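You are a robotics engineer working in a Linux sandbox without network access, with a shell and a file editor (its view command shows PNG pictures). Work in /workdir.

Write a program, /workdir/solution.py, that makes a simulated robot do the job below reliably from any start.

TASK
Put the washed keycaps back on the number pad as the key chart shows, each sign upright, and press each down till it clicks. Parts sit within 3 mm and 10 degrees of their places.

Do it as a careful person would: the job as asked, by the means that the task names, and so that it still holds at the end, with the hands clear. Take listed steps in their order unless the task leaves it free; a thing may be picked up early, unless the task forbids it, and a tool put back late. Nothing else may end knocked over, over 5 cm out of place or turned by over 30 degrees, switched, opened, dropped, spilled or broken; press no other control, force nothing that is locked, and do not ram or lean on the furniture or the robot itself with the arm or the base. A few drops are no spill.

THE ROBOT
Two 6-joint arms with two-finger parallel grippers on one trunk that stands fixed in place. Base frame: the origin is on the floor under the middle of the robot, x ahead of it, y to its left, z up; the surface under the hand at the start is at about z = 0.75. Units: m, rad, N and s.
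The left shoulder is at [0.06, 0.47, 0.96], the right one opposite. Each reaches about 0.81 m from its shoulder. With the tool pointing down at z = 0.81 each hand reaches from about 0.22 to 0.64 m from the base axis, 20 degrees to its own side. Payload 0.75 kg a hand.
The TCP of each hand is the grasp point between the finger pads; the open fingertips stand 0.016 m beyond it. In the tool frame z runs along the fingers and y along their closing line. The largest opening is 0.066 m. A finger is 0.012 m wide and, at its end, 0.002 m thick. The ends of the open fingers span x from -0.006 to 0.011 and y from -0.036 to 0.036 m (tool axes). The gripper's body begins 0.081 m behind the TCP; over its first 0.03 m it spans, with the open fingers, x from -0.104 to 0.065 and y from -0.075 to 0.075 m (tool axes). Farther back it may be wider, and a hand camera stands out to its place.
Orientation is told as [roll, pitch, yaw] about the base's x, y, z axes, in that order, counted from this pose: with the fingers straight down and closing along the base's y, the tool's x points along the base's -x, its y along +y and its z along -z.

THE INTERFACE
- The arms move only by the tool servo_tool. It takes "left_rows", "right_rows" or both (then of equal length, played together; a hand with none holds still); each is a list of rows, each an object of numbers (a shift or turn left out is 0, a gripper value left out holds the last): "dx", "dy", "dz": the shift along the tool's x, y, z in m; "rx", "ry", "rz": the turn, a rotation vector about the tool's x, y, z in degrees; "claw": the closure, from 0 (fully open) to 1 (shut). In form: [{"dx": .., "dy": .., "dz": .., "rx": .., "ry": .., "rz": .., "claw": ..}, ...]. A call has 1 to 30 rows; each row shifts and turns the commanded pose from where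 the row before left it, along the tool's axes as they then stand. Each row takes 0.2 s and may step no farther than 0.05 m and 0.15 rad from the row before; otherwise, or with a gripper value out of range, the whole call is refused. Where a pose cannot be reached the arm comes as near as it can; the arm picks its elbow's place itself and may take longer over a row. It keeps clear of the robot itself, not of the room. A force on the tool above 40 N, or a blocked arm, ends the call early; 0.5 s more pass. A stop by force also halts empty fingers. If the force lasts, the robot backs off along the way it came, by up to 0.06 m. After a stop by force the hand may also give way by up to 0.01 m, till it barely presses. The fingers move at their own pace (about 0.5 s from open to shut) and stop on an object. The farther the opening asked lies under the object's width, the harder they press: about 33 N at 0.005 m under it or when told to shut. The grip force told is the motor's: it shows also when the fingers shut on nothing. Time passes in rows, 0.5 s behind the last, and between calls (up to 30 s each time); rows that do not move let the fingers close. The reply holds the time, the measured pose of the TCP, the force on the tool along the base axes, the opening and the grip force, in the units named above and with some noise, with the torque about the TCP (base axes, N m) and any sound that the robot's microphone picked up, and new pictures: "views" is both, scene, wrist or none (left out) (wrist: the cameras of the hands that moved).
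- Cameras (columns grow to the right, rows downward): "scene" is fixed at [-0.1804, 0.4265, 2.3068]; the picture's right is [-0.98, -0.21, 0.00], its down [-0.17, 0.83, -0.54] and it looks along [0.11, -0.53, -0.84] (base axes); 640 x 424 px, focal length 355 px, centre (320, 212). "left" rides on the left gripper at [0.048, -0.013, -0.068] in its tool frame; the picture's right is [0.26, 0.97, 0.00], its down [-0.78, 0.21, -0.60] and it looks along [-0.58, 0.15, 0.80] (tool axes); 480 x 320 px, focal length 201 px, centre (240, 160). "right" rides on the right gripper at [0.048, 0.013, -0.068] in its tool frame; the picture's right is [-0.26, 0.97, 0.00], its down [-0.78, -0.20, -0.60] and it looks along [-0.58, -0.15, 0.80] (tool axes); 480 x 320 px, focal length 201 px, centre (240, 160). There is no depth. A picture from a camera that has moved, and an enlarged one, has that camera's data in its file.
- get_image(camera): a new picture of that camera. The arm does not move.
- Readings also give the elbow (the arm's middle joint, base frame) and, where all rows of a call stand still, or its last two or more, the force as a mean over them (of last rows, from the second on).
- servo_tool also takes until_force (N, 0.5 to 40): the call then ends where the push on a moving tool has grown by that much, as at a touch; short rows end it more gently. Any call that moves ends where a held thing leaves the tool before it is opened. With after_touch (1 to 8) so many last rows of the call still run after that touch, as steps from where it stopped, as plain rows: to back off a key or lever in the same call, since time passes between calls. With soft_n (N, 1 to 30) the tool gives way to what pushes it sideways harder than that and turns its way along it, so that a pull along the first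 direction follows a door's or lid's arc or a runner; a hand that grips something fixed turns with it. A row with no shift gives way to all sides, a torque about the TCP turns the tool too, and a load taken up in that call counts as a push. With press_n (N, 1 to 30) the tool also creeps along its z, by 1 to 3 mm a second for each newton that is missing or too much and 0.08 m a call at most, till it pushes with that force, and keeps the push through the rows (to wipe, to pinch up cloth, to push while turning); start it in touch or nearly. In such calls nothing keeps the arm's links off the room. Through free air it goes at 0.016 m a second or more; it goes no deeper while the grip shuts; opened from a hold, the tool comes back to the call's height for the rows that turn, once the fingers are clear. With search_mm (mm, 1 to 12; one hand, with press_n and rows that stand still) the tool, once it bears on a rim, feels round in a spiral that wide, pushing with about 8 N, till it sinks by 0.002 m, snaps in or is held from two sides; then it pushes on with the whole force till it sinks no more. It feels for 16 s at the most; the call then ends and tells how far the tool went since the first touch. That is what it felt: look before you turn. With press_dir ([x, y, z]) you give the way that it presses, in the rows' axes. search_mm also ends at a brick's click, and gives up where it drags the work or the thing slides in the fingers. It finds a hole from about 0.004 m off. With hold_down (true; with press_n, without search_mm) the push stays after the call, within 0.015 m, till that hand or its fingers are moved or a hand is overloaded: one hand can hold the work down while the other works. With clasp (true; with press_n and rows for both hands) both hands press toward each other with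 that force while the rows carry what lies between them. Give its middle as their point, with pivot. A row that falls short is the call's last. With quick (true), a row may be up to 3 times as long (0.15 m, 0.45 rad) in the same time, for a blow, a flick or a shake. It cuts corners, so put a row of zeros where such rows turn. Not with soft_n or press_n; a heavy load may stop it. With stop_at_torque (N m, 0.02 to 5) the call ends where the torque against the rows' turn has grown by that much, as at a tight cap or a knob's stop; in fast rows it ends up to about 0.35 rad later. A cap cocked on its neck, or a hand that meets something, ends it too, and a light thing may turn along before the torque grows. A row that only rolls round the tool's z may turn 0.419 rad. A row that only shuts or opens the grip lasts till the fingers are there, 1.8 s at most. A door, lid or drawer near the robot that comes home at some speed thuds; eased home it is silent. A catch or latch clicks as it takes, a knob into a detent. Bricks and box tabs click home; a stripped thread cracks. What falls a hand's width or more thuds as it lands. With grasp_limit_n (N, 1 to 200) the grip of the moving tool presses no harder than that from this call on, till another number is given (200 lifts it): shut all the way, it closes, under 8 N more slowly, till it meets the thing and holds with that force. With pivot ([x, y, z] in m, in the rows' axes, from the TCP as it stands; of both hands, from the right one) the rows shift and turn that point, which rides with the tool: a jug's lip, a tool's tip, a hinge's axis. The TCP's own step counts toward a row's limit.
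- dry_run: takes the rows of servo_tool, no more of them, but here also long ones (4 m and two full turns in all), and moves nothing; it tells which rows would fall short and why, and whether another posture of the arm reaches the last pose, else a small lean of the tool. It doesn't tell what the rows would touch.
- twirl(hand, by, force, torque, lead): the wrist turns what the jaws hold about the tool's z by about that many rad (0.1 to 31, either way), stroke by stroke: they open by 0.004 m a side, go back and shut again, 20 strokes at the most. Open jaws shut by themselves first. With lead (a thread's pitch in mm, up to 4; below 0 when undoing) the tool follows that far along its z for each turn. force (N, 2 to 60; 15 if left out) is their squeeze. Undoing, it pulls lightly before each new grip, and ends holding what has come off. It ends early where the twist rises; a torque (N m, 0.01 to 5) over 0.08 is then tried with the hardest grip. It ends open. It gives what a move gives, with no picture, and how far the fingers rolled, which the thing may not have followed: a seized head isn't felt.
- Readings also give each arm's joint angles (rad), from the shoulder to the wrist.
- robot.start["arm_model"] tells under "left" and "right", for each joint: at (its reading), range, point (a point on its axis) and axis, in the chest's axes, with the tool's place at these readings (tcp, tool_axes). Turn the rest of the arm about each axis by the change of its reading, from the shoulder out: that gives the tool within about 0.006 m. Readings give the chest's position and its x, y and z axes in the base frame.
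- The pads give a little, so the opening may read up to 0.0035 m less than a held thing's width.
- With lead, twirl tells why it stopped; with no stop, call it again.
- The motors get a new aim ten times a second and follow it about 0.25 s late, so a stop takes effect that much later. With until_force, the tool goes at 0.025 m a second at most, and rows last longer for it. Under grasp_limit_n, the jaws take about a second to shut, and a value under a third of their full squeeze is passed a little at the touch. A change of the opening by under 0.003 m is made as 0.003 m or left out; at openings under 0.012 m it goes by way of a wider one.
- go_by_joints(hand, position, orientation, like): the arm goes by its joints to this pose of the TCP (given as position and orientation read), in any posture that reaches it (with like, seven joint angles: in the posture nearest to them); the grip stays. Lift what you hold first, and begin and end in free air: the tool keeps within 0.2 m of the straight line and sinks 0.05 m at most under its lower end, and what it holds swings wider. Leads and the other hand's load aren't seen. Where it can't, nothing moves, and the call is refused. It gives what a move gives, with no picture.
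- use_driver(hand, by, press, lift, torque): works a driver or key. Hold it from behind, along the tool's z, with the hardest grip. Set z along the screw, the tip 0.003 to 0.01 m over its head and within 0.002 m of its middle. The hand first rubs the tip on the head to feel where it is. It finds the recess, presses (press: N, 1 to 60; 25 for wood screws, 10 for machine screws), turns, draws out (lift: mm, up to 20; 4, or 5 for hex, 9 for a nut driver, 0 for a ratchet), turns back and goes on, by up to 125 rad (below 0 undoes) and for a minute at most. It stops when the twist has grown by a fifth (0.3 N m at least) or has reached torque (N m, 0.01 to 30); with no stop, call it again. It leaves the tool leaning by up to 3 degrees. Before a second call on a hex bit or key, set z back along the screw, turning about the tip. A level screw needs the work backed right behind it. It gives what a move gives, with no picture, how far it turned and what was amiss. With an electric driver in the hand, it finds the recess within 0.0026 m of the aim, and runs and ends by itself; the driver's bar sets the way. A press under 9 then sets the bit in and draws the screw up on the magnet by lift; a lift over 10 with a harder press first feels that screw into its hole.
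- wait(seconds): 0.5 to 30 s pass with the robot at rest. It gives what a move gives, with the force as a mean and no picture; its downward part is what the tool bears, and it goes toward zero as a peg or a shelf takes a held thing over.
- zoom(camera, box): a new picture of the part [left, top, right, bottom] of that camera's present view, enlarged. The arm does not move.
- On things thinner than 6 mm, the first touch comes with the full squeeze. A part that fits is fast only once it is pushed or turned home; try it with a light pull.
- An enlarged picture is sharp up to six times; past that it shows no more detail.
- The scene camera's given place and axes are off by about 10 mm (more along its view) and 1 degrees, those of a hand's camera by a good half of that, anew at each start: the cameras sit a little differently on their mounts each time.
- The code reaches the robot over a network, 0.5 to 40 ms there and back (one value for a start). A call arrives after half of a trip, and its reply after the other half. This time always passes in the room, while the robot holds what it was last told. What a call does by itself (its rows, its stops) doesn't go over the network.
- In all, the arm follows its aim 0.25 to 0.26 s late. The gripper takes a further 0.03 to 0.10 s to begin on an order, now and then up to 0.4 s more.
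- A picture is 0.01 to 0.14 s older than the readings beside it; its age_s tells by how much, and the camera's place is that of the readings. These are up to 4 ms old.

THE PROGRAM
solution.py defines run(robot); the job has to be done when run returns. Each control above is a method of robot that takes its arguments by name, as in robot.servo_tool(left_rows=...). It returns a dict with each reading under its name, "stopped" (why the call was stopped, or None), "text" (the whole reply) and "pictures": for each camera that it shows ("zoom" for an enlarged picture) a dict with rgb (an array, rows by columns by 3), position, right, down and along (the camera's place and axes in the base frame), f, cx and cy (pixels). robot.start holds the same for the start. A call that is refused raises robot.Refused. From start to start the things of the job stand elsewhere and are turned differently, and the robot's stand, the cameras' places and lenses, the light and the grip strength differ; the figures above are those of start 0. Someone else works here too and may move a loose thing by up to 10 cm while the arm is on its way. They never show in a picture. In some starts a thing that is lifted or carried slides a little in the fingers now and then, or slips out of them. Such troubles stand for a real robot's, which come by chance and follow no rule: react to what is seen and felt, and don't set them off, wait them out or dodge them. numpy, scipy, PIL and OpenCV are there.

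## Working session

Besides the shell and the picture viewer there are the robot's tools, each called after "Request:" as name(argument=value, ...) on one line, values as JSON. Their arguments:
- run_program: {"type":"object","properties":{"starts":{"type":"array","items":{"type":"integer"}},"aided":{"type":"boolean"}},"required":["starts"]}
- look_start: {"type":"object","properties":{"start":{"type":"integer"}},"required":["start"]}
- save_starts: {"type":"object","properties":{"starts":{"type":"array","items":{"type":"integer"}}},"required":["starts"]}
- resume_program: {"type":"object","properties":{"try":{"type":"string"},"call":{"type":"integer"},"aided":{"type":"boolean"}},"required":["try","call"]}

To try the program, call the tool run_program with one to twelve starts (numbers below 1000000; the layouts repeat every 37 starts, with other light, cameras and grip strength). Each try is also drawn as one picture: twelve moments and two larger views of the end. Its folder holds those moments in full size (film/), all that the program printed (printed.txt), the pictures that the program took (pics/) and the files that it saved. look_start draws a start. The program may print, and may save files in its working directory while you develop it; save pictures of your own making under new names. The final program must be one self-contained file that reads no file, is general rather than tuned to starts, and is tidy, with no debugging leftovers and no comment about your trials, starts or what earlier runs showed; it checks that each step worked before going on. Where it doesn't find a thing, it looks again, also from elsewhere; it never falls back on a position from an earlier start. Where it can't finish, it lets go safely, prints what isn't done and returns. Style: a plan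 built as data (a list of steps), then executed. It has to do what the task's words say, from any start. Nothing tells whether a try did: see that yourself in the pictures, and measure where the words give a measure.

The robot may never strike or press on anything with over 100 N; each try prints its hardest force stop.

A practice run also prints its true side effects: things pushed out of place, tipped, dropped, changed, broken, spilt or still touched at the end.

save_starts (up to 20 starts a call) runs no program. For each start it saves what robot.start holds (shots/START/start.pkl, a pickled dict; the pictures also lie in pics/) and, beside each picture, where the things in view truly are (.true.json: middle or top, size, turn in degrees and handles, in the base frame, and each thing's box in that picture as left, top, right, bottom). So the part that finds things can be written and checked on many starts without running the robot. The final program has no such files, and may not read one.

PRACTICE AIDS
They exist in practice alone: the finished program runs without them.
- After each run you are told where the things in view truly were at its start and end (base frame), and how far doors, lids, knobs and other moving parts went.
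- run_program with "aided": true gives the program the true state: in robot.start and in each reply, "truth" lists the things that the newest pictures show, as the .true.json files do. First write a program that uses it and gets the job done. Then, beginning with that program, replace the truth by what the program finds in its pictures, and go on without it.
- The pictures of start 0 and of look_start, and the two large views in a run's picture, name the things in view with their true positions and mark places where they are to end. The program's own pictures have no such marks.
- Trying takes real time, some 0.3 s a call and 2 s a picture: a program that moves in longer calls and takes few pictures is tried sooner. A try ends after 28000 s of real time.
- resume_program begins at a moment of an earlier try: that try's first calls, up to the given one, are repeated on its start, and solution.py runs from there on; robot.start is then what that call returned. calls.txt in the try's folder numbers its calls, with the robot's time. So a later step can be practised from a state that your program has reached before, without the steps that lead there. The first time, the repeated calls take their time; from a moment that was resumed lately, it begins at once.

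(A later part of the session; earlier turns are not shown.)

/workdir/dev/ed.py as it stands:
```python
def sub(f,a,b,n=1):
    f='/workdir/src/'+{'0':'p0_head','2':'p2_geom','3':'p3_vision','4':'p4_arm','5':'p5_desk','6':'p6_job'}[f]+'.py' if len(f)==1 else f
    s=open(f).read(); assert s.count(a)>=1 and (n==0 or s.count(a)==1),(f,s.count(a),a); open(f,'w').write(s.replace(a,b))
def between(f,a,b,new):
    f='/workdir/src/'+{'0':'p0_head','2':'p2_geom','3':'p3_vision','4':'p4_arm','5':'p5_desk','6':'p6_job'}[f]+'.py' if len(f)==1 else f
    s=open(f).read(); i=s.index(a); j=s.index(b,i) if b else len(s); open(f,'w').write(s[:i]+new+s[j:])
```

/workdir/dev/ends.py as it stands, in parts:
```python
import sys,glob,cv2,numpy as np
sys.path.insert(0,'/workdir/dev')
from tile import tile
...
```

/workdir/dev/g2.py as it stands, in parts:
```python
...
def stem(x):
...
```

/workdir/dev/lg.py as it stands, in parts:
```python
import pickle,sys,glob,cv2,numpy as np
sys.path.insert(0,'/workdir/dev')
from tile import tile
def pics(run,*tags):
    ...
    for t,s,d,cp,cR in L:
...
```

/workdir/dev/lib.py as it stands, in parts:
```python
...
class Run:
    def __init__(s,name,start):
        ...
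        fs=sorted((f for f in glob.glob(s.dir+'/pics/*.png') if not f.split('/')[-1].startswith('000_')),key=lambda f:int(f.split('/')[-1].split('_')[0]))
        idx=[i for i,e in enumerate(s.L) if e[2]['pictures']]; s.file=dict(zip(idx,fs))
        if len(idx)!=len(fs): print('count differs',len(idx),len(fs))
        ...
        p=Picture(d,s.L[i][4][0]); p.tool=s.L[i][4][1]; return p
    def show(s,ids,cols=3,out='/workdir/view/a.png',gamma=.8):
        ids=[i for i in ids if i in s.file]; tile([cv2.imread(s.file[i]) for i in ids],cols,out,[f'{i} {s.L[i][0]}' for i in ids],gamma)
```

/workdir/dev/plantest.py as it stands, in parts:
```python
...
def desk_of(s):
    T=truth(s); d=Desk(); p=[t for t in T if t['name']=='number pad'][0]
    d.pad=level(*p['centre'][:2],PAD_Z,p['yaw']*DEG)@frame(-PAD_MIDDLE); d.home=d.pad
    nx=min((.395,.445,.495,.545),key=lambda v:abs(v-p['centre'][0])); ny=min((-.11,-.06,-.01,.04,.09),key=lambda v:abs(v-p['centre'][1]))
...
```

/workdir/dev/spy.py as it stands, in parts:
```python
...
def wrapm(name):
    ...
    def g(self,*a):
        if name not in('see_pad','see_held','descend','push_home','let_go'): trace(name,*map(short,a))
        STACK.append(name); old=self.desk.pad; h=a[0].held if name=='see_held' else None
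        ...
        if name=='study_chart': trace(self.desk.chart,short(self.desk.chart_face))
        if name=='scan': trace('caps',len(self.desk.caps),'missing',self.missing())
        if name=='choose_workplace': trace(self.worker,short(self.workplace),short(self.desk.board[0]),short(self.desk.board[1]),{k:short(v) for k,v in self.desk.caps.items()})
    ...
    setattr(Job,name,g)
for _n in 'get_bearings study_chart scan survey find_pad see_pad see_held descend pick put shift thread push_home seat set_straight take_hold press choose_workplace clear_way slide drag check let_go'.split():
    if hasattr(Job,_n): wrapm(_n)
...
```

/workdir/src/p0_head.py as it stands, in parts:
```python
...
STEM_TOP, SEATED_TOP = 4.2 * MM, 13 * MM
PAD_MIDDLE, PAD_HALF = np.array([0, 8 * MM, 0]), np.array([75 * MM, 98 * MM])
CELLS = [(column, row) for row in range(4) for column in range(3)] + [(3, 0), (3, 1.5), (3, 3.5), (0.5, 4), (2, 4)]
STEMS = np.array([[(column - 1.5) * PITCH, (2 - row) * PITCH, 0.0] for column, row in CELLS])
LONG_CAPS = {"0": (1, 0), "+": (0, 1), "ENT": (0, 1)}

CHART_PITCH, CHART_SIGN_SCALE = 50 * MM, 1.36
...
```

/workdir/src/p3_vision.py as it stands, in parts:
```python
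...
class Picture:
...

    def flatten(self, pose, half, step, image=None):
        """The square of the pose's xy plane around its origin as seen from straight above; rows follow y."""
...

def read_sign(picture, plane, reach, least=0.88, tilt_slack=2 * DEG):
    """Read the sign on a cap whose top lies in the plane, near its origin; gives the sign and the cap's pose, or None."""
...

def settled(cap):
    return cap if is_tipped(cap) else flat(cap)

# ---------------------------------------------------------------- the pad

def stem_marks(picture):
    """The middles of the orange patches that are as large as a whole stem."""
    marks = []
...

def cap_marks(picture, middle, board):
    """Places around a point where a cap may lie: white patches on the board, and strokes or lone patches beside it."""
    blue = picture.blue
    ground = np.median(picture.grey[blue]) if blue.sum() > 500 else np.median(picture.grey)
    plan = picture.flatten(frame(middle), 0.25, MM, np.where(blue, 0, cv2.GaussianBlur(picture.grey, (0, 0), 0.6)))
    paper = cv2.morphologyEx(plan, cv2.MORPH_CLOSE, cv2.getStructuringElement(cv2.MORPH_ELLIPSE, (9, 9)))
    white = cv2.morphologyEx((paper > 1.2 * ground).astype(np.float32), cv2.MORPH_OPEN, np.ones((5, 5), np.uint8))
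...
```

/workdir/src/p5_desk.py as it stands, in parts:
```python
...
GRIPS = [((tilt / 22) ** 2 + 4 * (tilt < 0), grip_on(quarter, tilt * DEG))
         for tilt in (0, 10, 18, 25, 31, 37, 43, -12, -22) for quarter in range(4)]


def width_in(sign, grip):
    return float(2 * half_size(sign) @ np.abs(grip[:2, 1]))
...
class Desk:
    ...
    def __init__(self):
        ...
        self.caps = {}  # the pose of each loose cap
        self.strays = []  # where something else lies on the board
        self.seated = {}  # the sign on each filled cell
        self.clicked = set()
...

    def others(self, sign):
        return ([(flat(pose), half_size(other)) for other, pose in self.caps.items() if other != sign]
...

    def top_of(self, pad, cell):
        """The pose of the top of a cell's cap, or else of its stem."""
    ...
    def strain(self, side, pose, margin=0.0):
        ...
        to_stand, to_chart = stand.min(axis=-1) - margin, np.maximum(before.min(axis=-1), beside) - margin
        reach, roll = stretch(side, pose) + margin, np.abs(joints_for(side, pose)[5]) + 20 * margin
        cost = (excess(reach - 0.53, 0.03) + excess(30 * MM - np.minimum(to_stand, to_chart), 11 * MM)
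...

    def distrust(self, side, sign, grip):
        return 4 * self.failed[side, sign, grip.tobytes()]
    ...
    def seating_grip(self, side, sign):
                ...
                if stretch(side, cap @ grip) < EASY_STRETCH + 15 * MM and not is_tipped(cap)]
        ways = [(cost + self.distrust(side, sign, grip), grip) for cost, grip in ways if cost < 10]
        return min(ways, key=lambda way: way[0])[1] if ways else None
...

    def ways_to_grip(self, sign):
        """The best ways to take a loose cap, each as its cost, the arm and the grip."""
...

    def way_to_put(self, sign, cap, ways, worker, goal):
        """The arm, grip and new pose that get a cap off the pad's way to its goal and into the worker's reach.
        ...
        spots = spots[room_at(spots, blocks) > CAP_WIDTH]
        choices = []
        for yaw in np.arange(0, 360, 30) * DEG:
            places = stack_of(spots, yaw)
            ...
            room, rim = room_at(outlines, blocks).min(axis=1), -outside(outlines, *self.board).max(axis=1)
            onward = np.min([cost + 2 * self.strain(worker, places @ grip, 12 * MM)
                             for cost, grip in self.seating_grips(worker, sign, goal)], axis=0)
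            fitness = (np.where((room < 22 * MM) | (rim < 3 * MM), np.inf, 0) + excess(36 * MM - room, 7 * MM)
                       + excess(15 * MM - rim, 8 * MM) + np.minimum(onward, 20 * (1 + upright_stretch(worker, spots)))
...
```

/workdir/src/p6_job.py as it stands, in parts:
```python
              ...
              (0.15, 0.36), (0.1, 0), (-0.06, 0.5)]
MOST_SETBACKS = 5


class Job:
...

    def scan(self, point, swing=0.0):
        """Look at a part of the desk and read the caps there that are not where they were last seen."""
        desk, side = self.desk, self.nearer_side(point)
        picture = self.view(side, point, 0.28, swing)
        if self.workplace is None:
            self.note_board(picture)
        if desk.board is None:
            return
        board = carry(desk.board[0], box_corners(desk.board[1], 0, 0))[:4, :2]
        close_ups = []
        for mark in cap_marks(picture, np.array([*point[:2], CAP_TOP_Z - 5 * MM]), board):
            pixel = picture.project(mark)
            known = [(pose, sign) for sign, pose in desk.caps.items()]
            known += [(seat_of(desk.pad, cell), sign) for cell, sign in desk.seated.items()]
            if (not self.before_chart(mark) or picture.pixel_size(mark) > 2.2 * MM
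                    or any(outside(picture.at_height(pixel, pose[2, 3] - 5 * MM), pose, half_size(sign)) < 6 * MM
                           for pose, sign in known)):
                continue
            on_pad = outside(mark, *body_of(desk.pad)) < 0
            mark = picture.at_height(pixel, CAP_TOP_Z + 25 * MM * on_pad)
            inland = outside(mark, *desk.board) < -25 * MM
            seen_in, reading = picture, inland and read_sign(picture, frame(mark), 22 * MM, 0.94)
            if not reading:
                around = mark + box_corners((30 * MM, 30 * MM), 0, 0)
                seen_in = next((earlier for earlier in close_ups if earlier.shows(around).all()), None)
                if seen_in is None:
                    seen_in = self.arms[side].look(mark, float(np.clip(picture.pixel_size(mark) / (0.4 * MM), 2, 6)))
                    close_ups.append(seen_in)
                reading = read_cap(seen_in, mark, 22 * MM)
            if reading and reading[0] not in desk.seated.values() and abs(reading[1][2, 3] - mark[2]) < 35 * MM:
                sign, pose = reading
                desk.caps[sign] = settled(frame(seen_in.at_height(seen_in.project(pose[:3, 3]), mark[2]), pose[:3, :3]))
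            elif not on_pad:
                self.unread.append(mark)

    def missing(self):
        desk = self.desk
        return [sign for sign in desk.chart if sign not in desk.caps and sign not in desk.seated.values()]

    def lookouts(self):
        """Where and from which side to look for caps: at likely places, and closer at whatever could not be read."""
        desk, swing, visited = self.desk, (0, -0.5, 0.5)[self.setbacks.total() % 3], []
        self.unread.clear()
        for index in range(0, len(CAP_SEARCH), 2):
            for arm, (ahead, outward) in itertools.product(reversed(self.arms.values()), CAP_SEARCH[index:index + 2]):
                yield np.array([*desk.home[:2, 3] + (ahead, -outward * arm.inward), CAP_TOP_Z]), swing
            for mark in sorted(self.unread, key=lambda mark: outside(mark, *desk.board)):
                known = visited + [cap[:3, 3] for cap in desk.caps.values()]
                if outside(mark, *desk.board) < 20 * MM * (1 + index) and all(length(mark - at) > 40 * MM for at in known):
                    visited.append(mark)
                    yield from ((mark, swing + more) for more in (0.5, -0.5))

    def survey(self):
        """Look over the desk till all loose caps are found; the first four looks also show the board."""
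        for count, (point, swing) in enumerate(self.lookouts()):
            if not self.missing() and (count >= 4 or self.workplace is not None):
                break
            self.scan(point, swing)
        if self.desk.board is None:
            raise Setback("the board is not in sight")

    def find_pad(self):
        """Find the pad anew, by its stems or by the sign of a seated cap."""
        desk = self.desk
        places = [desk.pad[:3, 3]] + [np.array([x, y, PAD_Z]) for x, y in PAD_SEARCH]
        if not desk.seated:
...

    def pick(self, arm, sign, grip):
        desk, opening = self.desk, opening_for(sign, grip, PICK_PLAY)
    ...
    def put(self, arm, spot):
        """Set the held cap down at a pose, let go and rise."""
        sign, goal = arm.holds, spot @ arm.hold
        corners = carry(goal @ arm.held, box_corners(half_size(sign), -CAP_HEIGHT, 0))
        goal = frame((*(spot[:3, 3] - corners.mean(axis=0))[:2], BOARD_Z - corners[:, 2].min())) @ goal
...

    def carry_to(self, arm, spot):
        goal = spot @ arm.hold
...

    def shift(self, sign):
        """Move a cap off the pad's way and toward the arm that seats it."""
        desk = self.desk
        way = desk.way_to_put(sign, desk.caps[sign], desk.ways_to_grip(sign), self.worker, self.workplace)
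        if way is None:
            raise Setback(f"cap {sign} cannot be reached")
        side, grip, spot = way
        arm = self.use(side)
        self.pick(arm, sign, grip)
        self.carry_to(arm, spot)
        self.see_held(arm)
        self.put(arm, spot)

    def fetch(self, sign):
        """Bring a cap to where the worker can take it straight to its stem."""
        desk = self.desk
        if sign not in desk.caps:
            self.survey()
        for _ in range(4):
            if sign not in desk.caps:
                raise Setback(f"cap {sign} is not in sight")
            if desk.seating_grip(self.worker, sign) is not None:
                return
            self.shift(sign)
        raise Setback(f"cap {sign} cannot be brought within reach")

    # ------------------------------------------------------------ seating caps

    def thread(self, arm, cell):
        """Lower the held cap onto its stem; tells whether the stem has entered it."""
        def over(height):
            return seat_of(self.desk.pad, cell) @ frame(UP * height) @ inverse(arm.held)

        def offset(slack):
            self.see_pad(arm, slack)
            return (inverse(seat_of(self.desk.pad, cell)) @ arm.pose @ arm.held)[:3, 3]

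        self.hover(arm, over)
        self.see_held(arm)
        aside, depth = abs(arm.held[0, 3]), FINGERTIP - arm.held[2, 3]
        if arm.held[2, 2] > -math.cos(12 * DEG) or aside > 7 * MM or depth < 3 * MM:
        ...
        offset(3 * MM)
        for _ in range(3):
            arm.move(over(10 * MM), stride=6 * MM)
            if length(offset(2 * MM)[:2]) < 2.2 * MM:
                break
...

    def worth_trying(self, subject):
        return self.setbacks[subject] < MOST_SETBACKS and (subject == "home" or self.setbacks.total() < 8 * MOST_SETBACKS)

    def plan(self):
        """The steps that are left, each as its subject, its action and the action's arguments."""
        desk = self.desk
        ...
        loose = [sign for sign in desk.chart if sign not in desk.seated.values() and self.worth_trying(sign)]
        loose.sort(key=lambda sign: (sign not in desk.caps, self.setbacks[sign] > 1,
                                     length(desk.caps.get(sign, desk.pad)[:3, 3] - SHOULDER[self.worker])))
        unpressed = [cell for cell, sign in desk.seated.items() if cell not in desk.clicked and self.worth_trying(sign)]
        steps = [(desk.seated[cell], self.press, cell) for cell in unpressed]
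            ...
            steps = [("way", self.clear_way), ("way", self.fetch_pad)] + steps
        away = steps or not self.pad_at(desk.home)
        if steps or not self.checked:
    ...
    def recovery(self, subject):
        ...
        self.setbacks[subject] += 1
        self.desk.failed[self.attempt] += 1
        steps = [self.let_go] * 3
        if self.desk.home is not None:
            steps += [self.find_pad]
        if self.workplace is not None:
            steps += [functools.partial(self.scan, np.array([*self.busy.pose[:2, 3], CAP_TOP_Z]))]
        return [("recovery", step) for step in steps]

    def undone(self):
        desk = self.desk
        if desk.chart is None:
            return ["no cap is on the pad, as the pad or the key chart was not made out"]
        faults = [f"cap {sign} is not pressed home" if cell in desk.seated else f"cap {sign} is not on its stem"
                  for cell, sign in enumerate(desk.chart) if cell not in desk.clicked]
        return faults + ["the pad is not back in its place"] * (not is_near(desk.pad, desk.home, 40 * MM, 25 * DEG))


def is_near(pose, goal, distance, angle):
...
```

```bash
cd /workdir && cp -r src dev/src_017 && cat dev/mk.py && cat > /tmp/e.py <<'EOF'
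import sys; sys.path.insert(0,'/workdir/dev')
from ed import *
# ---- constants
sub('0','''PAD_MIDDLE, PAD_HALF = np.array([0, 8 * MM, 0]), np.array([75 * MM, 98 * MM])''',
'''PAD_MIDDLE, PAD_HALF = np.array([0, 8, -7.5]) * MM, np.array([75, 98]) * MM  # of its plate's top''')
sub('0','''LONG_CAPS = {"0": (1, 0), "+": (0, 1), "ENT": (0, 1)}
''','''# A cap that has fallen over goes by one of these two names till it is upright again. Its frame
# lies in the middle of its uppermost face, with x toward the side that has to be rolled up.
FALLEN = ("with its sign hidden", "of two keys' length with its sign hidden")
LONG_CAPS = {"0": (1, 0), "+": (0, 1), "ENT": (0, 1), FALLEN[1]: (0, 1)}
''')
# ---- vision
sub('3','''    def flatten(self, pose, half, step, image=None):''','''    def hidden_by(self, caps):
        """One where the picture shows any of these caps (pose, sign), else zero."""
        mask = np.zeros_like(self.grey)
        for pose, sign in caps:
            pixels = self.project(carry(pose, box_corners(half_size(sign) + MM, -CAP_HEIGHT, MM)))
            cv2.fillConvexPoly(mask, cv2.convexHull(np.clip(pixels, -1e4, 1e4).round().astype(np.int32)), 1)
        return mask

    def flatten(self, pose, half, step, image=None):''')
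between('3','def read_sign(','def settled(','''def read_sign(picture, plane, reach, ignored=(), least=0.88, tilt_slack=2 * DEG):
    """The sign and the pose of a cap whose top lies in the plane, near its origin; or None."""
    step = 0.8 * MM
    soft = cv2.GaussianBlur(picture.grey, (0, 0), max(0.6 * MM / picture.pixel_size(plane[:3, 3]), 0.3))
    trials = []
    for yaw in np.arange(0, 360, 8) * DEG:
        turned = plane @ level(0, 0, 0, yaw)
        patch = evenly_lit(picture.flatten(turned, FACE + reach, step, soft), step)
        for sign in SIGNS:
            scores = cv2.matchTemplate(patch, face_of(sign, 8, 7), cv2.TM_CCOEFF_NORMED)
            _, score, _, place = cv2.minMaxLoc(scores)
            trials.append((score, sign, turned, (np.array(place) - len(scores) // 2) * step))
    starts = {}
    for score, sign, turned, shift in sorted(trials, key=lambda trial: -trial[0]):
        if len(starts) < 5 and score > 0.45:
            starts.setdefault(sign, turned @ frame((*shift, 0)))
    fits = [(*fit_sign(picture, sign, start, tilt_slack), sign) for sign, start in starts.items()]
    for pose, score, sign in sorted(fits, key=lambda fit: -fit[1]):
        rivals = [other for place, other, name in fits if name != sign and length((place - pose)[:3, 3]) < 10 * MM]
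        if score >= least and sign not in ignored and 1 - max(rivals, default=0) >= 1.4 * (1 - score):
            return sign, pose
    return None


def read_cap(picture, point, reach, ignored=()):
    """Read a cap near a point in a close view, also one that has tipped over an edge."""
    for lean in [np.zeros(3)] + [about_z(way * DEG)[0] * 24 * DEG for way in range(0, 360, 60)]:
        reading = read_sign(picture, frame(point, turn(lean)), reach, ignored, tilt_slack=6 * DEG)
        if reading and reading[1][2, 2] > math.cos(40 * DEG):
            return reading[0], settled(fit_outline(picture, *reading, 6 * DEG)[0])
    return None


''')
sub('3','''

# ---------------------------------------------------------------- the pad
''','''

def match_block(picture, point, names, floors, known):
    """Match the outlines of fallen caps to what is white around a point and is none of the known caps.

    Gives the best one's likeness (up to 1), name and pose, and whether it lies on its side.
    """
    step, plane, disc = 0.7 * MM, frame(point), cv2.getStructuringElement(cv2.MORPH_ELLIPSE, (7, 7))
    plan = cv2.morphologyEx(picture.flatten(plane, 110 * step, step, picture.white), cv2.MORPH_CLOSE, disc)
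    white = np.clip(plan / (np.percentile(plan[70:-70, 70:-70], 96) + 1) / 0.2 - 2.1, 0, 1)
    white[picture.flatten(plane, 110 * step, step, picture.hidden_by(known)) > 0.5] = 0.4
    matches = []
    for name, floor, on_side, yaw in itertools.product(names, floors, (False, True), np.arange(0, 180, 6) * DEG):
        thick, tall = (CAP_HEIGHT, CAP_WIDTH) if on_side else (CAP_WIDTH, CAP_HEIGHT)
        top = level(*picture.at_height(picture.project(point), floor + tall / 2)[:2], floor + tall, yaw)
        corners = carry(top, box_corners(np.array([thick / 2, half_size(name)[1]]) - MM / 2, MM / 2 - tall, -MM / 2))
        outline = (picture.at_height(picture.project(corners), point[2]) - point)[:, :2] / step + 72
        inside = cv2.fillConvexPoly(np.zeros((145, 145), np.float32), cv2.convexHull(outline.round().astype(np.int32)), 1)
        around = cv2.dilate(inside, disc, iterations=2) - inside
        scores = cv2.matchTemplate(white, inside / (inside.sum() + 1) - around / (around.sum() + 1), cv2.TM_CCORR)
        _, score, _, place = cv2.minMaxLoc(scores)
        matches.append((score, name, frame((*(np.array(place) - len(scores) // 2) * step, 0)) @ top, on_side))
    return max(matches, key=lambda match: match[0])


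def find_fallen(picture, guess, names, floors, known):
    """The name and the pose of a cap near the guess that lies on its side or on its sign; or None."""
    likeness, name, top, on_side = match_block(picture, guess[:3, 3], names, floors, known)
    if likeness < 0.62:
        return None
    tops = [top @ level(0, 0, 0, yaw * DEG) for yaw in range(0, 360, 180 if on_side or name in LONG_CAPS else 90)]
    if not on_side:
        return name, max(tops, key=lambda top: top[:3, 0] @ guess[:3, 0])
    far, near = sorted(tops, key=lambda top: top[:3, 0] @ (picture.pose - top)[:3, 3])
    face = picture.flatten(near @ frame((CAP_HEIGHT / 2, 0, -CAP_WIDTH / 2), about_y(90 * DEG)), 15 * MM, 0.3 * MM)
    return name, near if np.mean(evenly_lit(face, 0.3 * MM)[18:-18, 18:-18] < 0.55) > 0.03 else far


# ---------------------------------------------------------------- the pad
''')
sub('3','''def cap_marks(picture, middle, board):
    """Places around a point where a cap may lie: white patches on the board, and strokes or lone patches beside it."""
    blue = picture.blue
    ground = np.median(picture.grey[blue]) if blue.sum() > 500 else np.median(picture.grey)
    plan = picture.flatten(frame(middle), 0.25, MM, np.where(blue, 0, cv2.GaussianBlur(picture.grey, (0, 0), 0.6)))
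''','''def cap_marks(picture, middle, board, known=()):
    """Where around a point an unknown cap may lie: white patches on the board, strokes or lone patches beside it."""
    blue, eye = picture.blue, picture.pose[:3, 3]
    ground = np.median(picture.grey[blue]) if blue.sum() > 500 else np.median(picture.grey)
    rest = cv2.GaussianBlur(picture.grey, (0, 0), 0.6) * ~blue * (1 - picture.hidden_by(known))
    plan = picture.flatten(frame(middle), 0.25, MM, rest)
    board = eye[:2] + (board - eye[:2]) * (eye[2] - middle[2]) / (eye[2] - BOARD_Z)
''')
EOF
python3 /tmp/e.py; grep -n "read_sign\|read_cap" src/p6_job.py; grep "pick . NUM" runs/018_start32/trace.txt; python3 -c "
import pickle;d=pickle.load(open('/workdir/shots/0/start.pkl','rb'));print(d['arm_model']['left']['range'])"
```

```text
from plantest import *
import re
tot=collections.Counter()
for run,ss in(('015',(5,9,17,18,19,28,30,35)),('016',(42,54,65,67))):
  for s in ss:
    R=Run(run,s); d=desk_of(s%37); T=[t for t in truth(s%37) if 'keycap' in t['name']]
    edge=[np.array([*t['centre'][:2],.767]) for t in T if outside(np.array(t['centre']),*d.board)>-.008]
    end=min(int(l.split()[0]) for l in open(R.dir+'/trace.txt') if 'choose_workplace' in l)
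    board=carry(d.board[0],box_corners(d.board[1],0,0))[:4,:2]; out=[]
    for i in R.file:
        if i>end or 'scan' not in R.L[i][0] or R.L[i][1]!='get_image': continue
        p=R.pic(i); mid=p.at_height([240,130],.767); mid[2]=.767
        res=[]
        for on in (0,1):
            if not on: keep=lone_patches; lone_patches=lambda g,u:g*0
            else: lone_patches=keep
            import lib; lib.lone_patches=lone_patches
            m=[x for x in cap_marks(p,mid,board) if p.pixel_size(x)<2.2e-3 and d.chart_face[:3,2]@(x-d.chart_face[:3,3])>0]
            junk=[x for x in m if outside(x,*d.board)>.02]
            tot['junk',on]+=len(junk)
            for e in edge:
                px=p.project(e).astype(int)
                if p.shows(e,10) and p.pixel_size(e)<2.2e-3 and p.grey[px[1]-4:px[1]+5,px[0]-4:px[0]+5].mean()>70 and np.abs(e-mid).max()<.24:
                    hit=any(length(x-e)<.022 for x in m); tot['hit',on]+=hit; tot['n',on]+=1; res.append(int(hit))
        tot['views']+=1
        if res: out.append(f"{i}:{''.join(map(str,res))}")
    print(s,len(edge),*out)
print(tot)
128:            seen_in, reading = picture, inland and read_sign(picture, frame(mark), 22 * MM, 0.94)
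135:                reading = read_cap(seen_in, mark, 22 * MM)
192:            reading = read_sign(self.arms[side].look(mark, 3), frame(mark), 22 * MM)
249:        reading = read_cap(arm.look(point, 2.5), point, 25 * MM)
372:            reading = read_cap(arm.look(seat[:3, 3], 3), seat[:3, 3], 8 * MM)
  97 .pick l NUM <0,0,8,y0,t0>
1237 .pick l NUM <0,0,8,y0,t0>
1873 .pick l NUM <0,0,8,y0,t0>
2470 .pick l NUM <0,0,8,y0,t0>
3052 .pick l NUM <0,0,8,y0,t0>
[[-3.05433, 3.05433], [-1.81514, 1.22173], [0.0, 0.0], [0.03491, 3.10669], [-3.05433, 3.05433], [-1.8326, 2.19911], [-3.05433, 3.05433]]
```

```bash
cd /workdir && cat > /tmp/e.py <<'EOF'
import sys; sys.path.insert(0,'/workdir/dev')
from ed import *
# ---- desk
sub('5','''         for tilt in (0, 10, 18, 25, 31, 37, 43, -12, -22) for quarter in range(4)]
''','''         for tilt in (0, 10, 18, 25, 31, 37, 43, -12, -22) for quarter in range(4)]
# The ways to roll a fallen cap: how the hand leans as it takes the cap, and as it lets go.
ROLLS = [(grip_on(2, 40 * DEG), grip_on(2, -28 * DEG)), (grip_on(0, -28 * DEG), grip_on(0, 40 * DEG))]
''')
sub('5','''        self.strays = []  # where something else lies on the board
''','')
between('5','    def others(self','    def top_of(','''    def missing(self):
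        return [sign for sign in self.chart if sign not in self.caps and sign not in self.seated.values()]

    def fallen(self):
        return [name for name in FALLEN if name in self.caps]

    def on_pad(self, pose):
        return outside(pose[:3, 3], *body_of(self.pad)) < 0

    def loose_caps(self):
        return [(pose, sign) for sign, pose in self.caps.items()]

    def seated_caps(self, pad):
        return [(seat_of(pad, cell), sign) for cell, sign in self.seated.items()]

    def others(self, sign):
        """The tops of the pad and of the other loose caps, as rectangles."""
        caps = [(flat(pose), half_size(other)) for pose, other in self.loose_caps() if other != sign]
        return caps + [body_of(self.pad)]

    def note_fallen(self, picture, guess):
        """Note a missing cap if the picture shows one lying on its side or on its sign near the guess."""
        names = {FALLEN[sign in LONG_CAPS] for sign in self.missing()}
        floors = BOARD_Z + MM * np.array([0, 13, 19, 25, 34] if self.on_pad(guess) else [0])
        known = self.loose_caps() + self.seated_caps(fit_pad(picture, self.pad, self.seated, shift_slack=8 * MM)[0])
        found = names and find_fallen(picture, guess, names, floors, known)
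        if found:
            self.caps[found[0]] = found[1]

''')
between('5','        reach, roll = stretch','    def distrust(','''        *_, sway, bend, roll = np.abs(joints_for(side, pose))
        reach, roll = stretch(side, pose) + margin, roll + 20 * margin
        cost = (excess(reach - 0.53, 0.03) + excess(30 * MM - np.minimum(to_stand, to_chart), 11 * MM)
                + 0.05 * roll + excess(roll - 2.6, 0.2) + excess(sway - 1.1, 0.1) + excess(bend - 2, 0.04))
        barred = (reach > FULL_STRETCH) | (to_stand < -12 * MM) | (to_chart < -3 * MM) | (roll > 2.97)
        return np.where(barred, np.inf, cost)

    def finger_room(self, sign, grip):
        """How much room the fingers have at best as they go down around a cap, and their opening for that."""
        cap, tops, choices = flat(self.caps[sign]), self.others(sign), []
        if self.on_pad(cap):
            tops += [(self.top_of(self.pad, cell), half_size(self.seated[cell]) if cell in self.seated else 3 * MM)
                     for cell in range(len(CELLS))]
        for play in (PICK_PLAY, PAD_PLAY):
            opening = opening_for(sign, grip, play)
            fingers = carry(cap @ grip, [(x * MM, hand * (opening / 2 + y * MM), FINGERTIP - z * MM)
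                                         for x in (-6, 2, 10) for hand in (-1, 1) for y in (0, 4) for z in (0, 10)])
            room = min(np.maximum(outside(fingers, top, half), fingers[:, 2] - top[2, 3]).min() for top, half in tops)
            choices.append((min(room, play + 2 * MM), opening))
        return max(choices)

    def grip_cost(self, side, sign, grip):
        cramped = excess(10 * MM - self.finger_room(sign, grip)[0], 3 * MM)
        return self.strain(side, flat(self.caps[sign]) @ grip) + cramped + 3 * (width_in(sign, grip) > 30 * MM)

''')
between('5','    def ways_to_grip(','    def way_to_put(','''    def ways_to_grip(self, sign, grips=GRIPS):
        """The best ways to take a loose cap, each as its cost, the arm and the grip."""
        return sorted(((lean + self.grip_cost(side, sign, grip) + self.distrust(side, sign, grip), side, grip)
                       for side in SHOULDER for lean, grip in grips), key=lambda way: way[0])[:12]

    def way_to_roll(self, side, name):
        """The grips with which an arm takes a fallen cap and lets go of it; one and the same if it can't roll it."""
        ways = [(8 * self.on_pad(self.caps[name]), *grips) for grips in ROLLS]
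        ways += [(8 + lean, grip, grip) for lean, grip in GRIPS]
        return min(ways, key=lambda way: way[0] + self.grip_cost(side, name, way[1])
                   + self.distrust(side, name, way[1]))[1:]

''')
sub('5','''        choices = []
        for yaw in np.arange(0, 360, 30) * DEG:''','''        next_grips = [(0, grip) for grip, _ in ROLLS] if sign in FALLEN else self.seating_grips(worker, sign, goal)
        choices = []
        for yaw in np.arange(0, 360, 30) * DEG:''')
sub('5','''            onward = np.min([cost + 2 * self.strain(worker, places @ grip, 12 * MM)
                             for cost, grip in self.seating_grips(worker, sign, goal)], axis=0)
''','''            onward = np.min([cost + 2 * self.strain(worker, places @ grip, 12 * MM) for cost, grip in next_grips], 0)
''')
sub('5','''for cost, grip in ways if cost < 10]''','''for cost, grip in ways if cost < 9]''')
# ---- job
sub('6','MOST_SETBACKS = 5\n','MOST_SETBACKS, PATIENCE = 5, 3600  # how often a step is tried, and for how many seconds the work goes on\n')
between('6','    def scan(self','    def find_pad(','''    def scan(self, point, swing=0.0):
        """Look at a part of the desk and note the caps there that are not where they were last seen."""
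        desk, close_ups = self.desk, []
        picture = self.view(self.nearer_side(point), point, 0.28, swing)
        if self.workplace is None:
            self.note_board(picture)
        if desk.board is None:
            return

        def is_new(mark):
            return all(outside(picture.at_height(picture.project(mark), pose[2, 3] - 5 * MM), pose, half_size(sign))
                       > 6 * MM for pose, sign in desk.loose_caps())

        marks = cap_marks(picture, np.array([*point[:2], CAP_TOP_Z - 5 * MM]),
                          carry(desk.board[0], box_corners(desk.board[1], 0, 0))[:4, :2],
                          desk.seated_caps(fit_pad(picture, desk.pad, desk.seated)[0]))
        marks = [mark for mark in marks if self.before_chart(mark) and picture.pixel_size(mark) < 2.2 * MM]
        for mark in itertools.islice(filter(is_new, sorted(marks, key=lambda mark: outside(mark, *desk.board))), 14):
            on_pad = desk.on_pad(frame(mark))
            top = picture.at_height(picture.project(mark), CAP_TOP_Z + 20 * MM * on_pad)
            seen_in, inland = picture, outside(top, *desk.board) < -25 * MM
            reading = inland and read_sign(picture, frame(top), 22 * MM, desk.seated.values(), 0.94)
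            if not reading:
                seen_in = self.close_up(picture, top, close_ups)
                reading = read_cap(seen_in, top, 22 * MM, desk.seated.values())
            if reading and abs(reading[1][2, 3] - top[2]) < 35 * MM:
                sign, pose = reading
                desk.caps[sign] = settled(frame(seen_in.at_height(seen_in.project(pose[:3, 3]), top[2]), pose[:3, :3]))
            if is_new(mark) and self.workplace is not None and outside(top, *desk.board) < 0:
                desk.note_fallen(seen_in, frame(top))
            if is_new(mark) and not on_pad:
                self.unread.append(top)

    def close_up(self, picture, point, earlier):
        """An enlarged picture of a point in the present view; one of the earlier ones if that shows it."""
        around = point + box_corners((30 * MM, 30 * MM), 0, 0)
        fitting = [close_up for close_up in earlier if close_up.shows(around).all()]
        if not fitting:
            earlier.append(self.busy.look(point, float(np.clip(picture.pixel_size(point) / (0.4 * MM), 2, 6))))
        return (fitting or earlier)[-1]

    def lookouts(self):
        """Where and from which side to look for caps: at likely places, and closer at whatever could not be read."""
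        desk, swing, visited = self.desk, (0, -0.5, 0.5)[self.setbacks.total() % 3], []
        self.unread.clear()
        for index in range(0, len(CAP_SEARCH), 2):
            for side, (ahead, outward) in itertools.product(SHOULDER, CAP_SEARCH[index:index + 2]):
                yield np.array([*desk.home[:2, 3] + (ahead, -outward * self.arms[side].inward), CAP_TOP_Z]), swing
            for _ in range(2):
                known = visited + [cap[:3, 3] for cap in desk.caps.values()]
                marks = [mark for mark in self.unread if outside(mark, *desk.board) < 20 * MM * (1 + index)
                         and all(length(mark - place) > 40 * MM for place in known)]
                if marks:
                    visited.append(min(marks, key=lambda mark: outside(mark, *desk.board)))
                    yield from ((visited[-1], swing + more) for more in (0.5, -0.5))

    def survey(self):
        """Look over the desk till all loose caps are found, or one that has fallen over.

        The first four looks also show the board.
        """
        desk = self.desk
        for count, (point, swing) in enumerate(self.lookouts()):
            if (desk.fallen() or not desk.missing()) and (count >= 4 or self.workplace is not None):
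                break
            self.scan(point, swing)
        if desk.board is None:
            raise Setback("the board is not in sight")

    def inspect(self, arm, guess):
        """Note the cap that a close look shows near a pose."""
        picture = arm.look(guess[:3, 3], 2.5)
        reading = read_cap(picture, guess[:3, 3], 25 * MM, self.desk.seated.values())
        if reading:
            self.desk.caps[reading[0]] = reading[1]
        else:
            self.desk.note_fallen(picture, guess)

''')
between('6','    def pick(self','    def carry_to(','''    def grasp(self, arm, sign, cap, grip, tolerance):
        """Close the fingers on a cap and lift it; it has to be as wide as expected, within the tolerance."""
        self.attempt = arm.side, sign, grip.tobytes()
        self.descend(arm, flat(cap) @ grip)
        arm.grip(0)
        if abs(arm.opening - width_in(sign, grip)) > tolerance:
            raise Setback(f"the fingers have missed cap {sign}")
        arm.holds, arm.hold, arm.held = sign, grip, inverse(grip)
        arm.rise()

    def pick(self, arm, sign, grip):
        desk = self.desk
        self.attempt = arm.side, sign, grip.tobytes()
        cost = desk.grip_cost(arm.side, sign, grip)
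        arm.travel(raised(flat(desk.caps[sign]) @ grip, 50 * MM), opening_for(sign, grip, PICK_PLAY))
        self.inspect(arm, desk.caps.pop(sign))
        if sign not in desk.caps or desk.grip_cost(arm.side, sign, grip) > cost + 8:
            raise Setback(f"cap {sign} is not where it was")
        arm.move(raised(flat(desk.caps[sign]) @ grip, 17 * MM), stride=0.012, opening=desk.finger_room(sign, grip)[1])
        cap = fit_cap(arm.look(desk.caps[sign][:3, 3], 2.5), sign, desk.caps.pop(sign), 8 * MM)
        if cap is None:
            raise Setback(f"cap {sign} is not where it was")
        self.grasp(arm, sign, cap, grip, 4 * MM)

    def put(self, arm, spot):
        """Carry the held cap to a pose, set it down, let go and rise."""
        sign, goal = arm.holds, spot @ arm.hold
        arm.travel(raised(goal, TRAVEL_Z - goal[2, 3]))
        self.see_held(arm)
        corners = carry(goal @ arm.held, box_corners(half_size(sign), -CAP_HEIGHT, 0))
        goal = frame((*(spot[:3, 3] - corners.mean(axis=0))[:2], BOARD_Z - corners[:, 2].min())) @ goal
        arm.move(raised(goal, 12 * MM), stride=0.012)
        arm.move(raised(goal, -2 * MM), stride=5 * MM, touching=True)
        if arm.pose[2, 3] - goal[2, 3] > 12 * MM:
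            self.desk.caps[FALLEN[0]] = spot
            raise Setback(f"the place for cap {sign} is not free")
        arm.release(opening_for(sign, arm.hold, 6 * MM))
        cap = spot if sign in FALLEN else fit_cap(arm.look(spot[:3, 3], 2.5), sign, spot, 15 * MM)
        if cap is None:
            raise Setback(f"cap {sign} is not where it was set down")
        self.desk.caps[sign] = flat(cap)

''')
EOF
python3 /tmp/e.py
```

```text
(no output)
```

```bash
cd /workdir && cat > /tmp/e.py <<'EOF'
import sys; sys.path.insert(0,'/workdir/dev')
from ed import *
sub('6','''        """Carry the held cap to a pose, set it down, let go and rise."""
        sign, goal = arm.holds, spot @ arm.hold
        arm.travel(raised(goal, TRAVEL_Z - goal[2, 3]))
        self.see_held(arm)
''','''        """Set the held cap down at a pose, let go and rise."""
        sign, goal = arm.holds, spot @ arm.hold
''')
between('6','    def shift(self','    # ------------------------------------------------------------ seating caps','''    def shift(self, sign):
        """Move a cap off the pad's way and toward the arm that seats it."""
        desk = self.desk
        way = desk.way_to_put(sign, desk.caps[sign], desk.ways_to_grip(sign), self.worker, self.workplace)
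        if way is None:
            raise Setback(f"cap {sign} cannot be reached")
        side, grip, spot = way
        arm = self.use(side)
        self.pick(arm, sign, grip)
        self.carry_to(arm, spot)
        self.see_held(arm)
        self.put(arm, spot)

    def roll(self, name):
        """Roll a fallen cap onto its next face, or else bring it to where that can be done."""
        desk = self.desk
        cost, side, grip = desk.ways_to_grip(name, GRIPS[::2])[0]
        if cost == math.inf:
            raise Setback(f"the cap {name} cannot be reached")
        arm = self.use(side)
        arm.travel(raised(desk.caps[name] @ grip, 50 * MM), FULL_OPENING)
        self.inspect(arm, desk.caps.pop(name))
        if name not in desk.caps:
            return
        grip, hold = desk.way_to_roll(side, name)
        way = desk.way_to_put(name, desk.caps[name], [(0, side, hold)], side, self.workplace)
        if way is None:
            raise Setback(f"there is no free place for the cap {name}")
        arm.travel(raised(desk.caps[name] @ grip, 17 * MM), desk.finger_room(name, grip)[1])
        self.grasp(arm, name, desk.caps.pop(name), grip, 9 * MM)
        arm.hold = hold
        self.carry_to(arm, way[2])
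        self.put(arm, way[2])

    def turn_up(self):
        """Roll the caps that have fallen over till their signs can be read."""
        for _ in range(6):
            if self.desk.fallen():
                self.roll(self.desk.fallen()[0])
        if self.desk.fallen():
            raise Setback("a fallen cap does not come upright")

    def fetch(self, sign):
        """Bring a cap to where the worker can take it straight to its stem."""
        desk = self.desk
        if sign not in desk.caps:
            self.survey()
            self.turn_up()
        for _ in range(4):
            if sign not in desk.caps:
                raise Setback(f"cap {sign} is not in sight")
            if desk.seating_grip(self.worker, sign) is not None:
                return
            self.shift(sign)
        raise Setback(f"cap {sign} cannot be brought within reach")

''')
sub('6','''        for _ in range(3):
            while desk.in_the_way(self.workplace):''','''        for _ in range(3):
            self.turn_up()
            while desk.in_the_way(self.workplace):''')
between('6','    def worth_trying(','    def plan(','''    def worth_trying(self, subject):
        in_time = subject == "home" or self.busy.reply["clock"] < PATIENCE
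        return in_time and self.setbacks[subject] < MOST_SETBACKS

''')
between('6','        loose.sort(','        unpressed =','''        loose.sort(key=self.turn_of)
''')
sub('6','''    def plan(self):''','''    def rank(self, sign):
        """Caps that lie on the pad come first, then those near the worker, and last the lost or troublesome ones."""
        cap = self.desk.caps.get(sign)
        if cap is None:
            return 3, 0
        group = 2 if self.setbacks[sign] > 2 else 0 if self.desk.on_pad(cap) else 1
        return group, length(cap[:3, 3] - SHOULDER[self.worker])

    def plan(self):''')
sub('6','self.turn_of','self.rank')
sub('6','''        away = steps or not''','''        if desk.fallen() and self.worth_trying("fallen"):
            steps = [("fallen", self.turn_up)] + steps
        away = steps or not''')
between('6','        self.desk.failed[self.attempt] += 1','    def undone','''        self.desk.failed[self.attempt] += 1
        steps = [self.let_go] * 3
        if self.desk.home is not None:
            steps += [self.find_pad]
        if self.workplace is not None:
            steps += [functools.partial(self.look_around, self.busy.pose)]
        return [("recovery", step) for step in steps]

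    def look_around(self, place):
        """Look at a place, and if a cap is still missing then, at the pad as well."""
        desk = self.desk
        for pose, swing in ((place, 0), (desk.pad, 0.5), (desk.pad, -0.5)):
            self.scan(np.array([*pose[:2, 3], CAP_TOP_Z]), swing)
            if desk.fallen() or not desk.missing():
                break

''')
sub('/workdir/dev/spy.py',"self.missing())","self.desk.missing(),{k[:6]:short(self.desk.caps[k]) for k in self.desk.fallen()})")
sub('/workdir/dev/spy.py',"descend pick put shift","descend pick put roll inspect shift")
sub('/workdir/dev/spy.py',"if name=='scan':","if name in('scan','inspect'):")
sub('/workdir/dev/spy.py',"if name in('scan','inspect'):","if name=='scan' or name=='inspect' and (self.desk.fallen() or 'roll' in STACK):")
sub('/workdir/dev/spy.py',"if name not in('see_pad',","if name not in('inspect','see_pad',")
sub('/workdir/dev/plantest.py',"frame(-PAD_MIDDLE)","frame(-PAD_MIDDLE*(1,1,0))")
EOF
python3 /tmp/e.py; grep -n "strays\|self.missing\|def missing" src/*.py; (time python3 dev/plantest.py 0 4 13 17 20 24 28 31 36) 2>&1 | cut -c1-150; python3 dev/mk.py | tail -13
```

```text
src/p5_desk.py:81:    def missing(self):
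src/p5_desk.py:103:        names = {FALLEN[sign in LONG_CAPS] for sign in self.missing()}
0 n17 r 21/7 d=[-10 -12] r=0.559 hr14/10 clear 1 fetch 9 tilt 31 0.561 back r7/25 15s
4 n16 r 10/6 d=[ -9 -11] r=0.561 hr3/10 clear 1 fetch 9 tilt 18 0.529 back r8/25 17s
13 n17 l 11/16 d=[-10  18] r=0.536 hl9/10 clear 5 fetch 9 tilt 18 0.548 back l7/25 21s
17 n17 r 11/3 d=[-7 -8] r=0.533 hr8/0 clear 1 fetch 10 tilt 25 0.536 back r7/10 18s
20 n16 r 11/8 d=[ -9 -16] r=0.535 hr6/18 clear 3 fetch 9 tilt 18 0.532 back r8/25 18s
24 n17 l 8/27 d=[-10  13] r=0.549 hl12/10 clear 4 fetch 9 tilt 25 0.550 back l7/25 19s
28 n17 r 14/4 d=[-10 -10] r=0.534 hr14/0 clear 1 fetch 10 tilt 25 0.550 back r7/18 17s
31 n17 l 6/11 d=[-10  12] r=0.534 hl9/0 clear 3 fetch 8 tilt 18 0.549 back l8/18 16s
36 n16 r 14/11 d=[-10 -19] r=0.539 hr14/10 clear 3 fetch 10 tilt 25 0.543 back r8/25 18s

real	2m41.649s
user	2m39.702s
sys	0m0.567s
5 1 39:11
9 1 40:11
17 1 57:11
18 1 46:11
19 2 44:11 67:1111
28 1 39:01 68:01
30 1 42:11
35 1 38:11 58:11
42 1 44:11
54 1 42:11
65 1 36:01 66:01 87:01
67 1 39:11 57:11
Counter({('junk', 1): 177, ('junk', 0): 169, 'views': 86, ('n', 0): 19, ('hit', 1): 19, ('n', 1): 19, ('hit', 0): 14})
```

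```bash
cd /workdir && cat > dev/ff.py <<'EOF'
from lib import *
import lib
rng=np.random.default_rng(0)
for s,pt,lo,hi in ((26,(.387,-.096,.764),530,1900),(32,(.407,.225,.767),110,1900),(32,(.35,.26,.764),300,1900),(26,(.452,.023,.782),2567,2600)):
    R=Run('018',s); c=[]; pt=np.array(pt)
    for i in range(lo,hi):
        if i in R.file and R.L[i][1]=='zoom' and R.L[i][4]:
            d=list(R.L[i][2]['pictures'].values())[0]; P=R.L[i][4][0]; l=carry(inverse(P),pt)
            if l[2]>0:
                px=l[:2]/l[2]*d['f']+(d['cx'],d['cy'])
                if 130<px[0]<350 and 90<px[1]<230: c.append(i)
    print('==',s,pt,len(c))
    for i in c[:9]:
        p=R.pic(i); g=frame(pt+(*rng.normal(0,.004,2),.008)); t0=time.time()
        m=match_block(p,g[:3,3],FALLEN,[BOARD_Z],[]); f=find_fallen(p,g,FALLEN,[BOARD_Z],[]); t1=time.time()
        r=read_cap(p,g[:3,3],.022)
        print(i,f'{m[0]:.2f}',FALLEN.index(m[1]),m[3],np.round((m[2][:3,3]-pt)*1e3),f and round(yaw_of(f[1])/DEG),'cam',round(math.degrees(math.atan2(*(p.pose-g)[1::-1,3]))),f'{(t1-t0)/2:.1f}s',r and (r[0],round(r[1][2,2],2)))
EOF
python3 dev/ff.py
```

```text
== 26 [ 0.387 -0.096  0.764] 4
795 0.16 1 False [-39.  -5.   8.] None cam 67 0.3s None
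801 0.15 1 False [-49. -46.   8.] None cam 61 0.3s None
1024 0.32 1 False [-28. -24.   8.] None cam 88 0.3s None
1405 0.20 1 False [-21.  22.   8.] None cam 90 0.3s None
== 32 [0.407 0.225 0.767] 55
174 0.69 0 False [13. 16.  5.] 0 cam 83 0.3s None
176 0.67 0 False [13. 19.  5.] 0 cam 85 0.3s ('7', np.float64(1.0))
512 0.61 0 True [ 9.  1. 11.] None cam -177 0.3s None
596 0.60 0 True [ 8. -1. 11.] None cam -139 0.3s None
602 0.52 0 True [11.  2. 11.] None cam -148 0.3s None
603 0.53 0 False [14.  3.  5.] None cam -147 0.3s None
608 0.50 0 True [ 9. -0. 11.] None cam -154 0.3s None
609 0.51 0 True [12.  1. 11.] None cam -154 0.3s None
613 0.53 0 True [11.  0. 11.] None cam 137 0.3s None
== 32 [0.35  0.26  0.764] 38
514 0.90 0 False [ 9. -0.  8.] 12 cam -155 0.2s None
614 0.73 0 True [ 8.  2. 14.] -78 cam 130 0.3s None
638 0.87 0 False [8. 0. 8.] 12 cam 43 0.3s None
652 0.91 0 True [ 8.  0. 14.] -78 cam 101 0.3s None
665 0.91 0 False [10.  1.  8.] 12 cam 164 0.3s None
701 0.85 0 False [ 8. -2.  8.] 12 cam -178 0.2s None
777 0.63 0 True [ 9.  8. 14.] -78 cam 104 0.3s None
786 0.73 0 True [ 9.  8. 14.] -78 cam 109 0.3s None
796 0.62 0 False [10.  3.  8.] None cam 44 0.3s None
== 26 [0.452 0.023 0.782] 0
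```

```bash
cd /workdir && cat > dev/ff2.py <<'EOF'
from lib import *
R=Run('018',32); ims=[];nm=[]
for pt,ids in (((.416,.225,.775),(512,596,602,608,613,1238)),((.358,.26,.772),(514,614,638,652,777,796))):
    for i in ids:
        p=R.pic(i); point=np.array(pt); step=.7e-3; plane=frame(point)
        m=match_block(p,point,FALLEN,[BOARD_Z],[])
        rgb=p.flatten(plane,70*step,step/2,p.rgb[...,::-1].copy()).astype(np.uint8)
        thick,tall=(CAP_HEIGHT,CAP_WIDTH) if m[3] else (CAP_WIDTH,CAP_HEIGHT)
        c=carry(m[2],box_corners((thick/2,half_size(m[1])[1]),-tall,0)); o=(p.at_height(p.project(c),point[2])-point)[:,:2]/step*2+140
        cv2.polylines(rgb,[cv2.convexHull(o.round().astype(np.int32))],True,(0,0,255),1)
        ims.append(rgb); nm.append(f'{i} {m[0]:.2f} {m[3]}')
W=np.vstack([np.hstack(ims[k:k+6]) for k in (0,6)])
for k,n in enumerate(nm): cv2.putText(W,n,(k%6*281+3,k//6*281+14),0,.5,(0,255,255))
cv2.imwrite('view/a.png',W)
EOF
python3 dev/ff2.py
```

```text
(no output)
```

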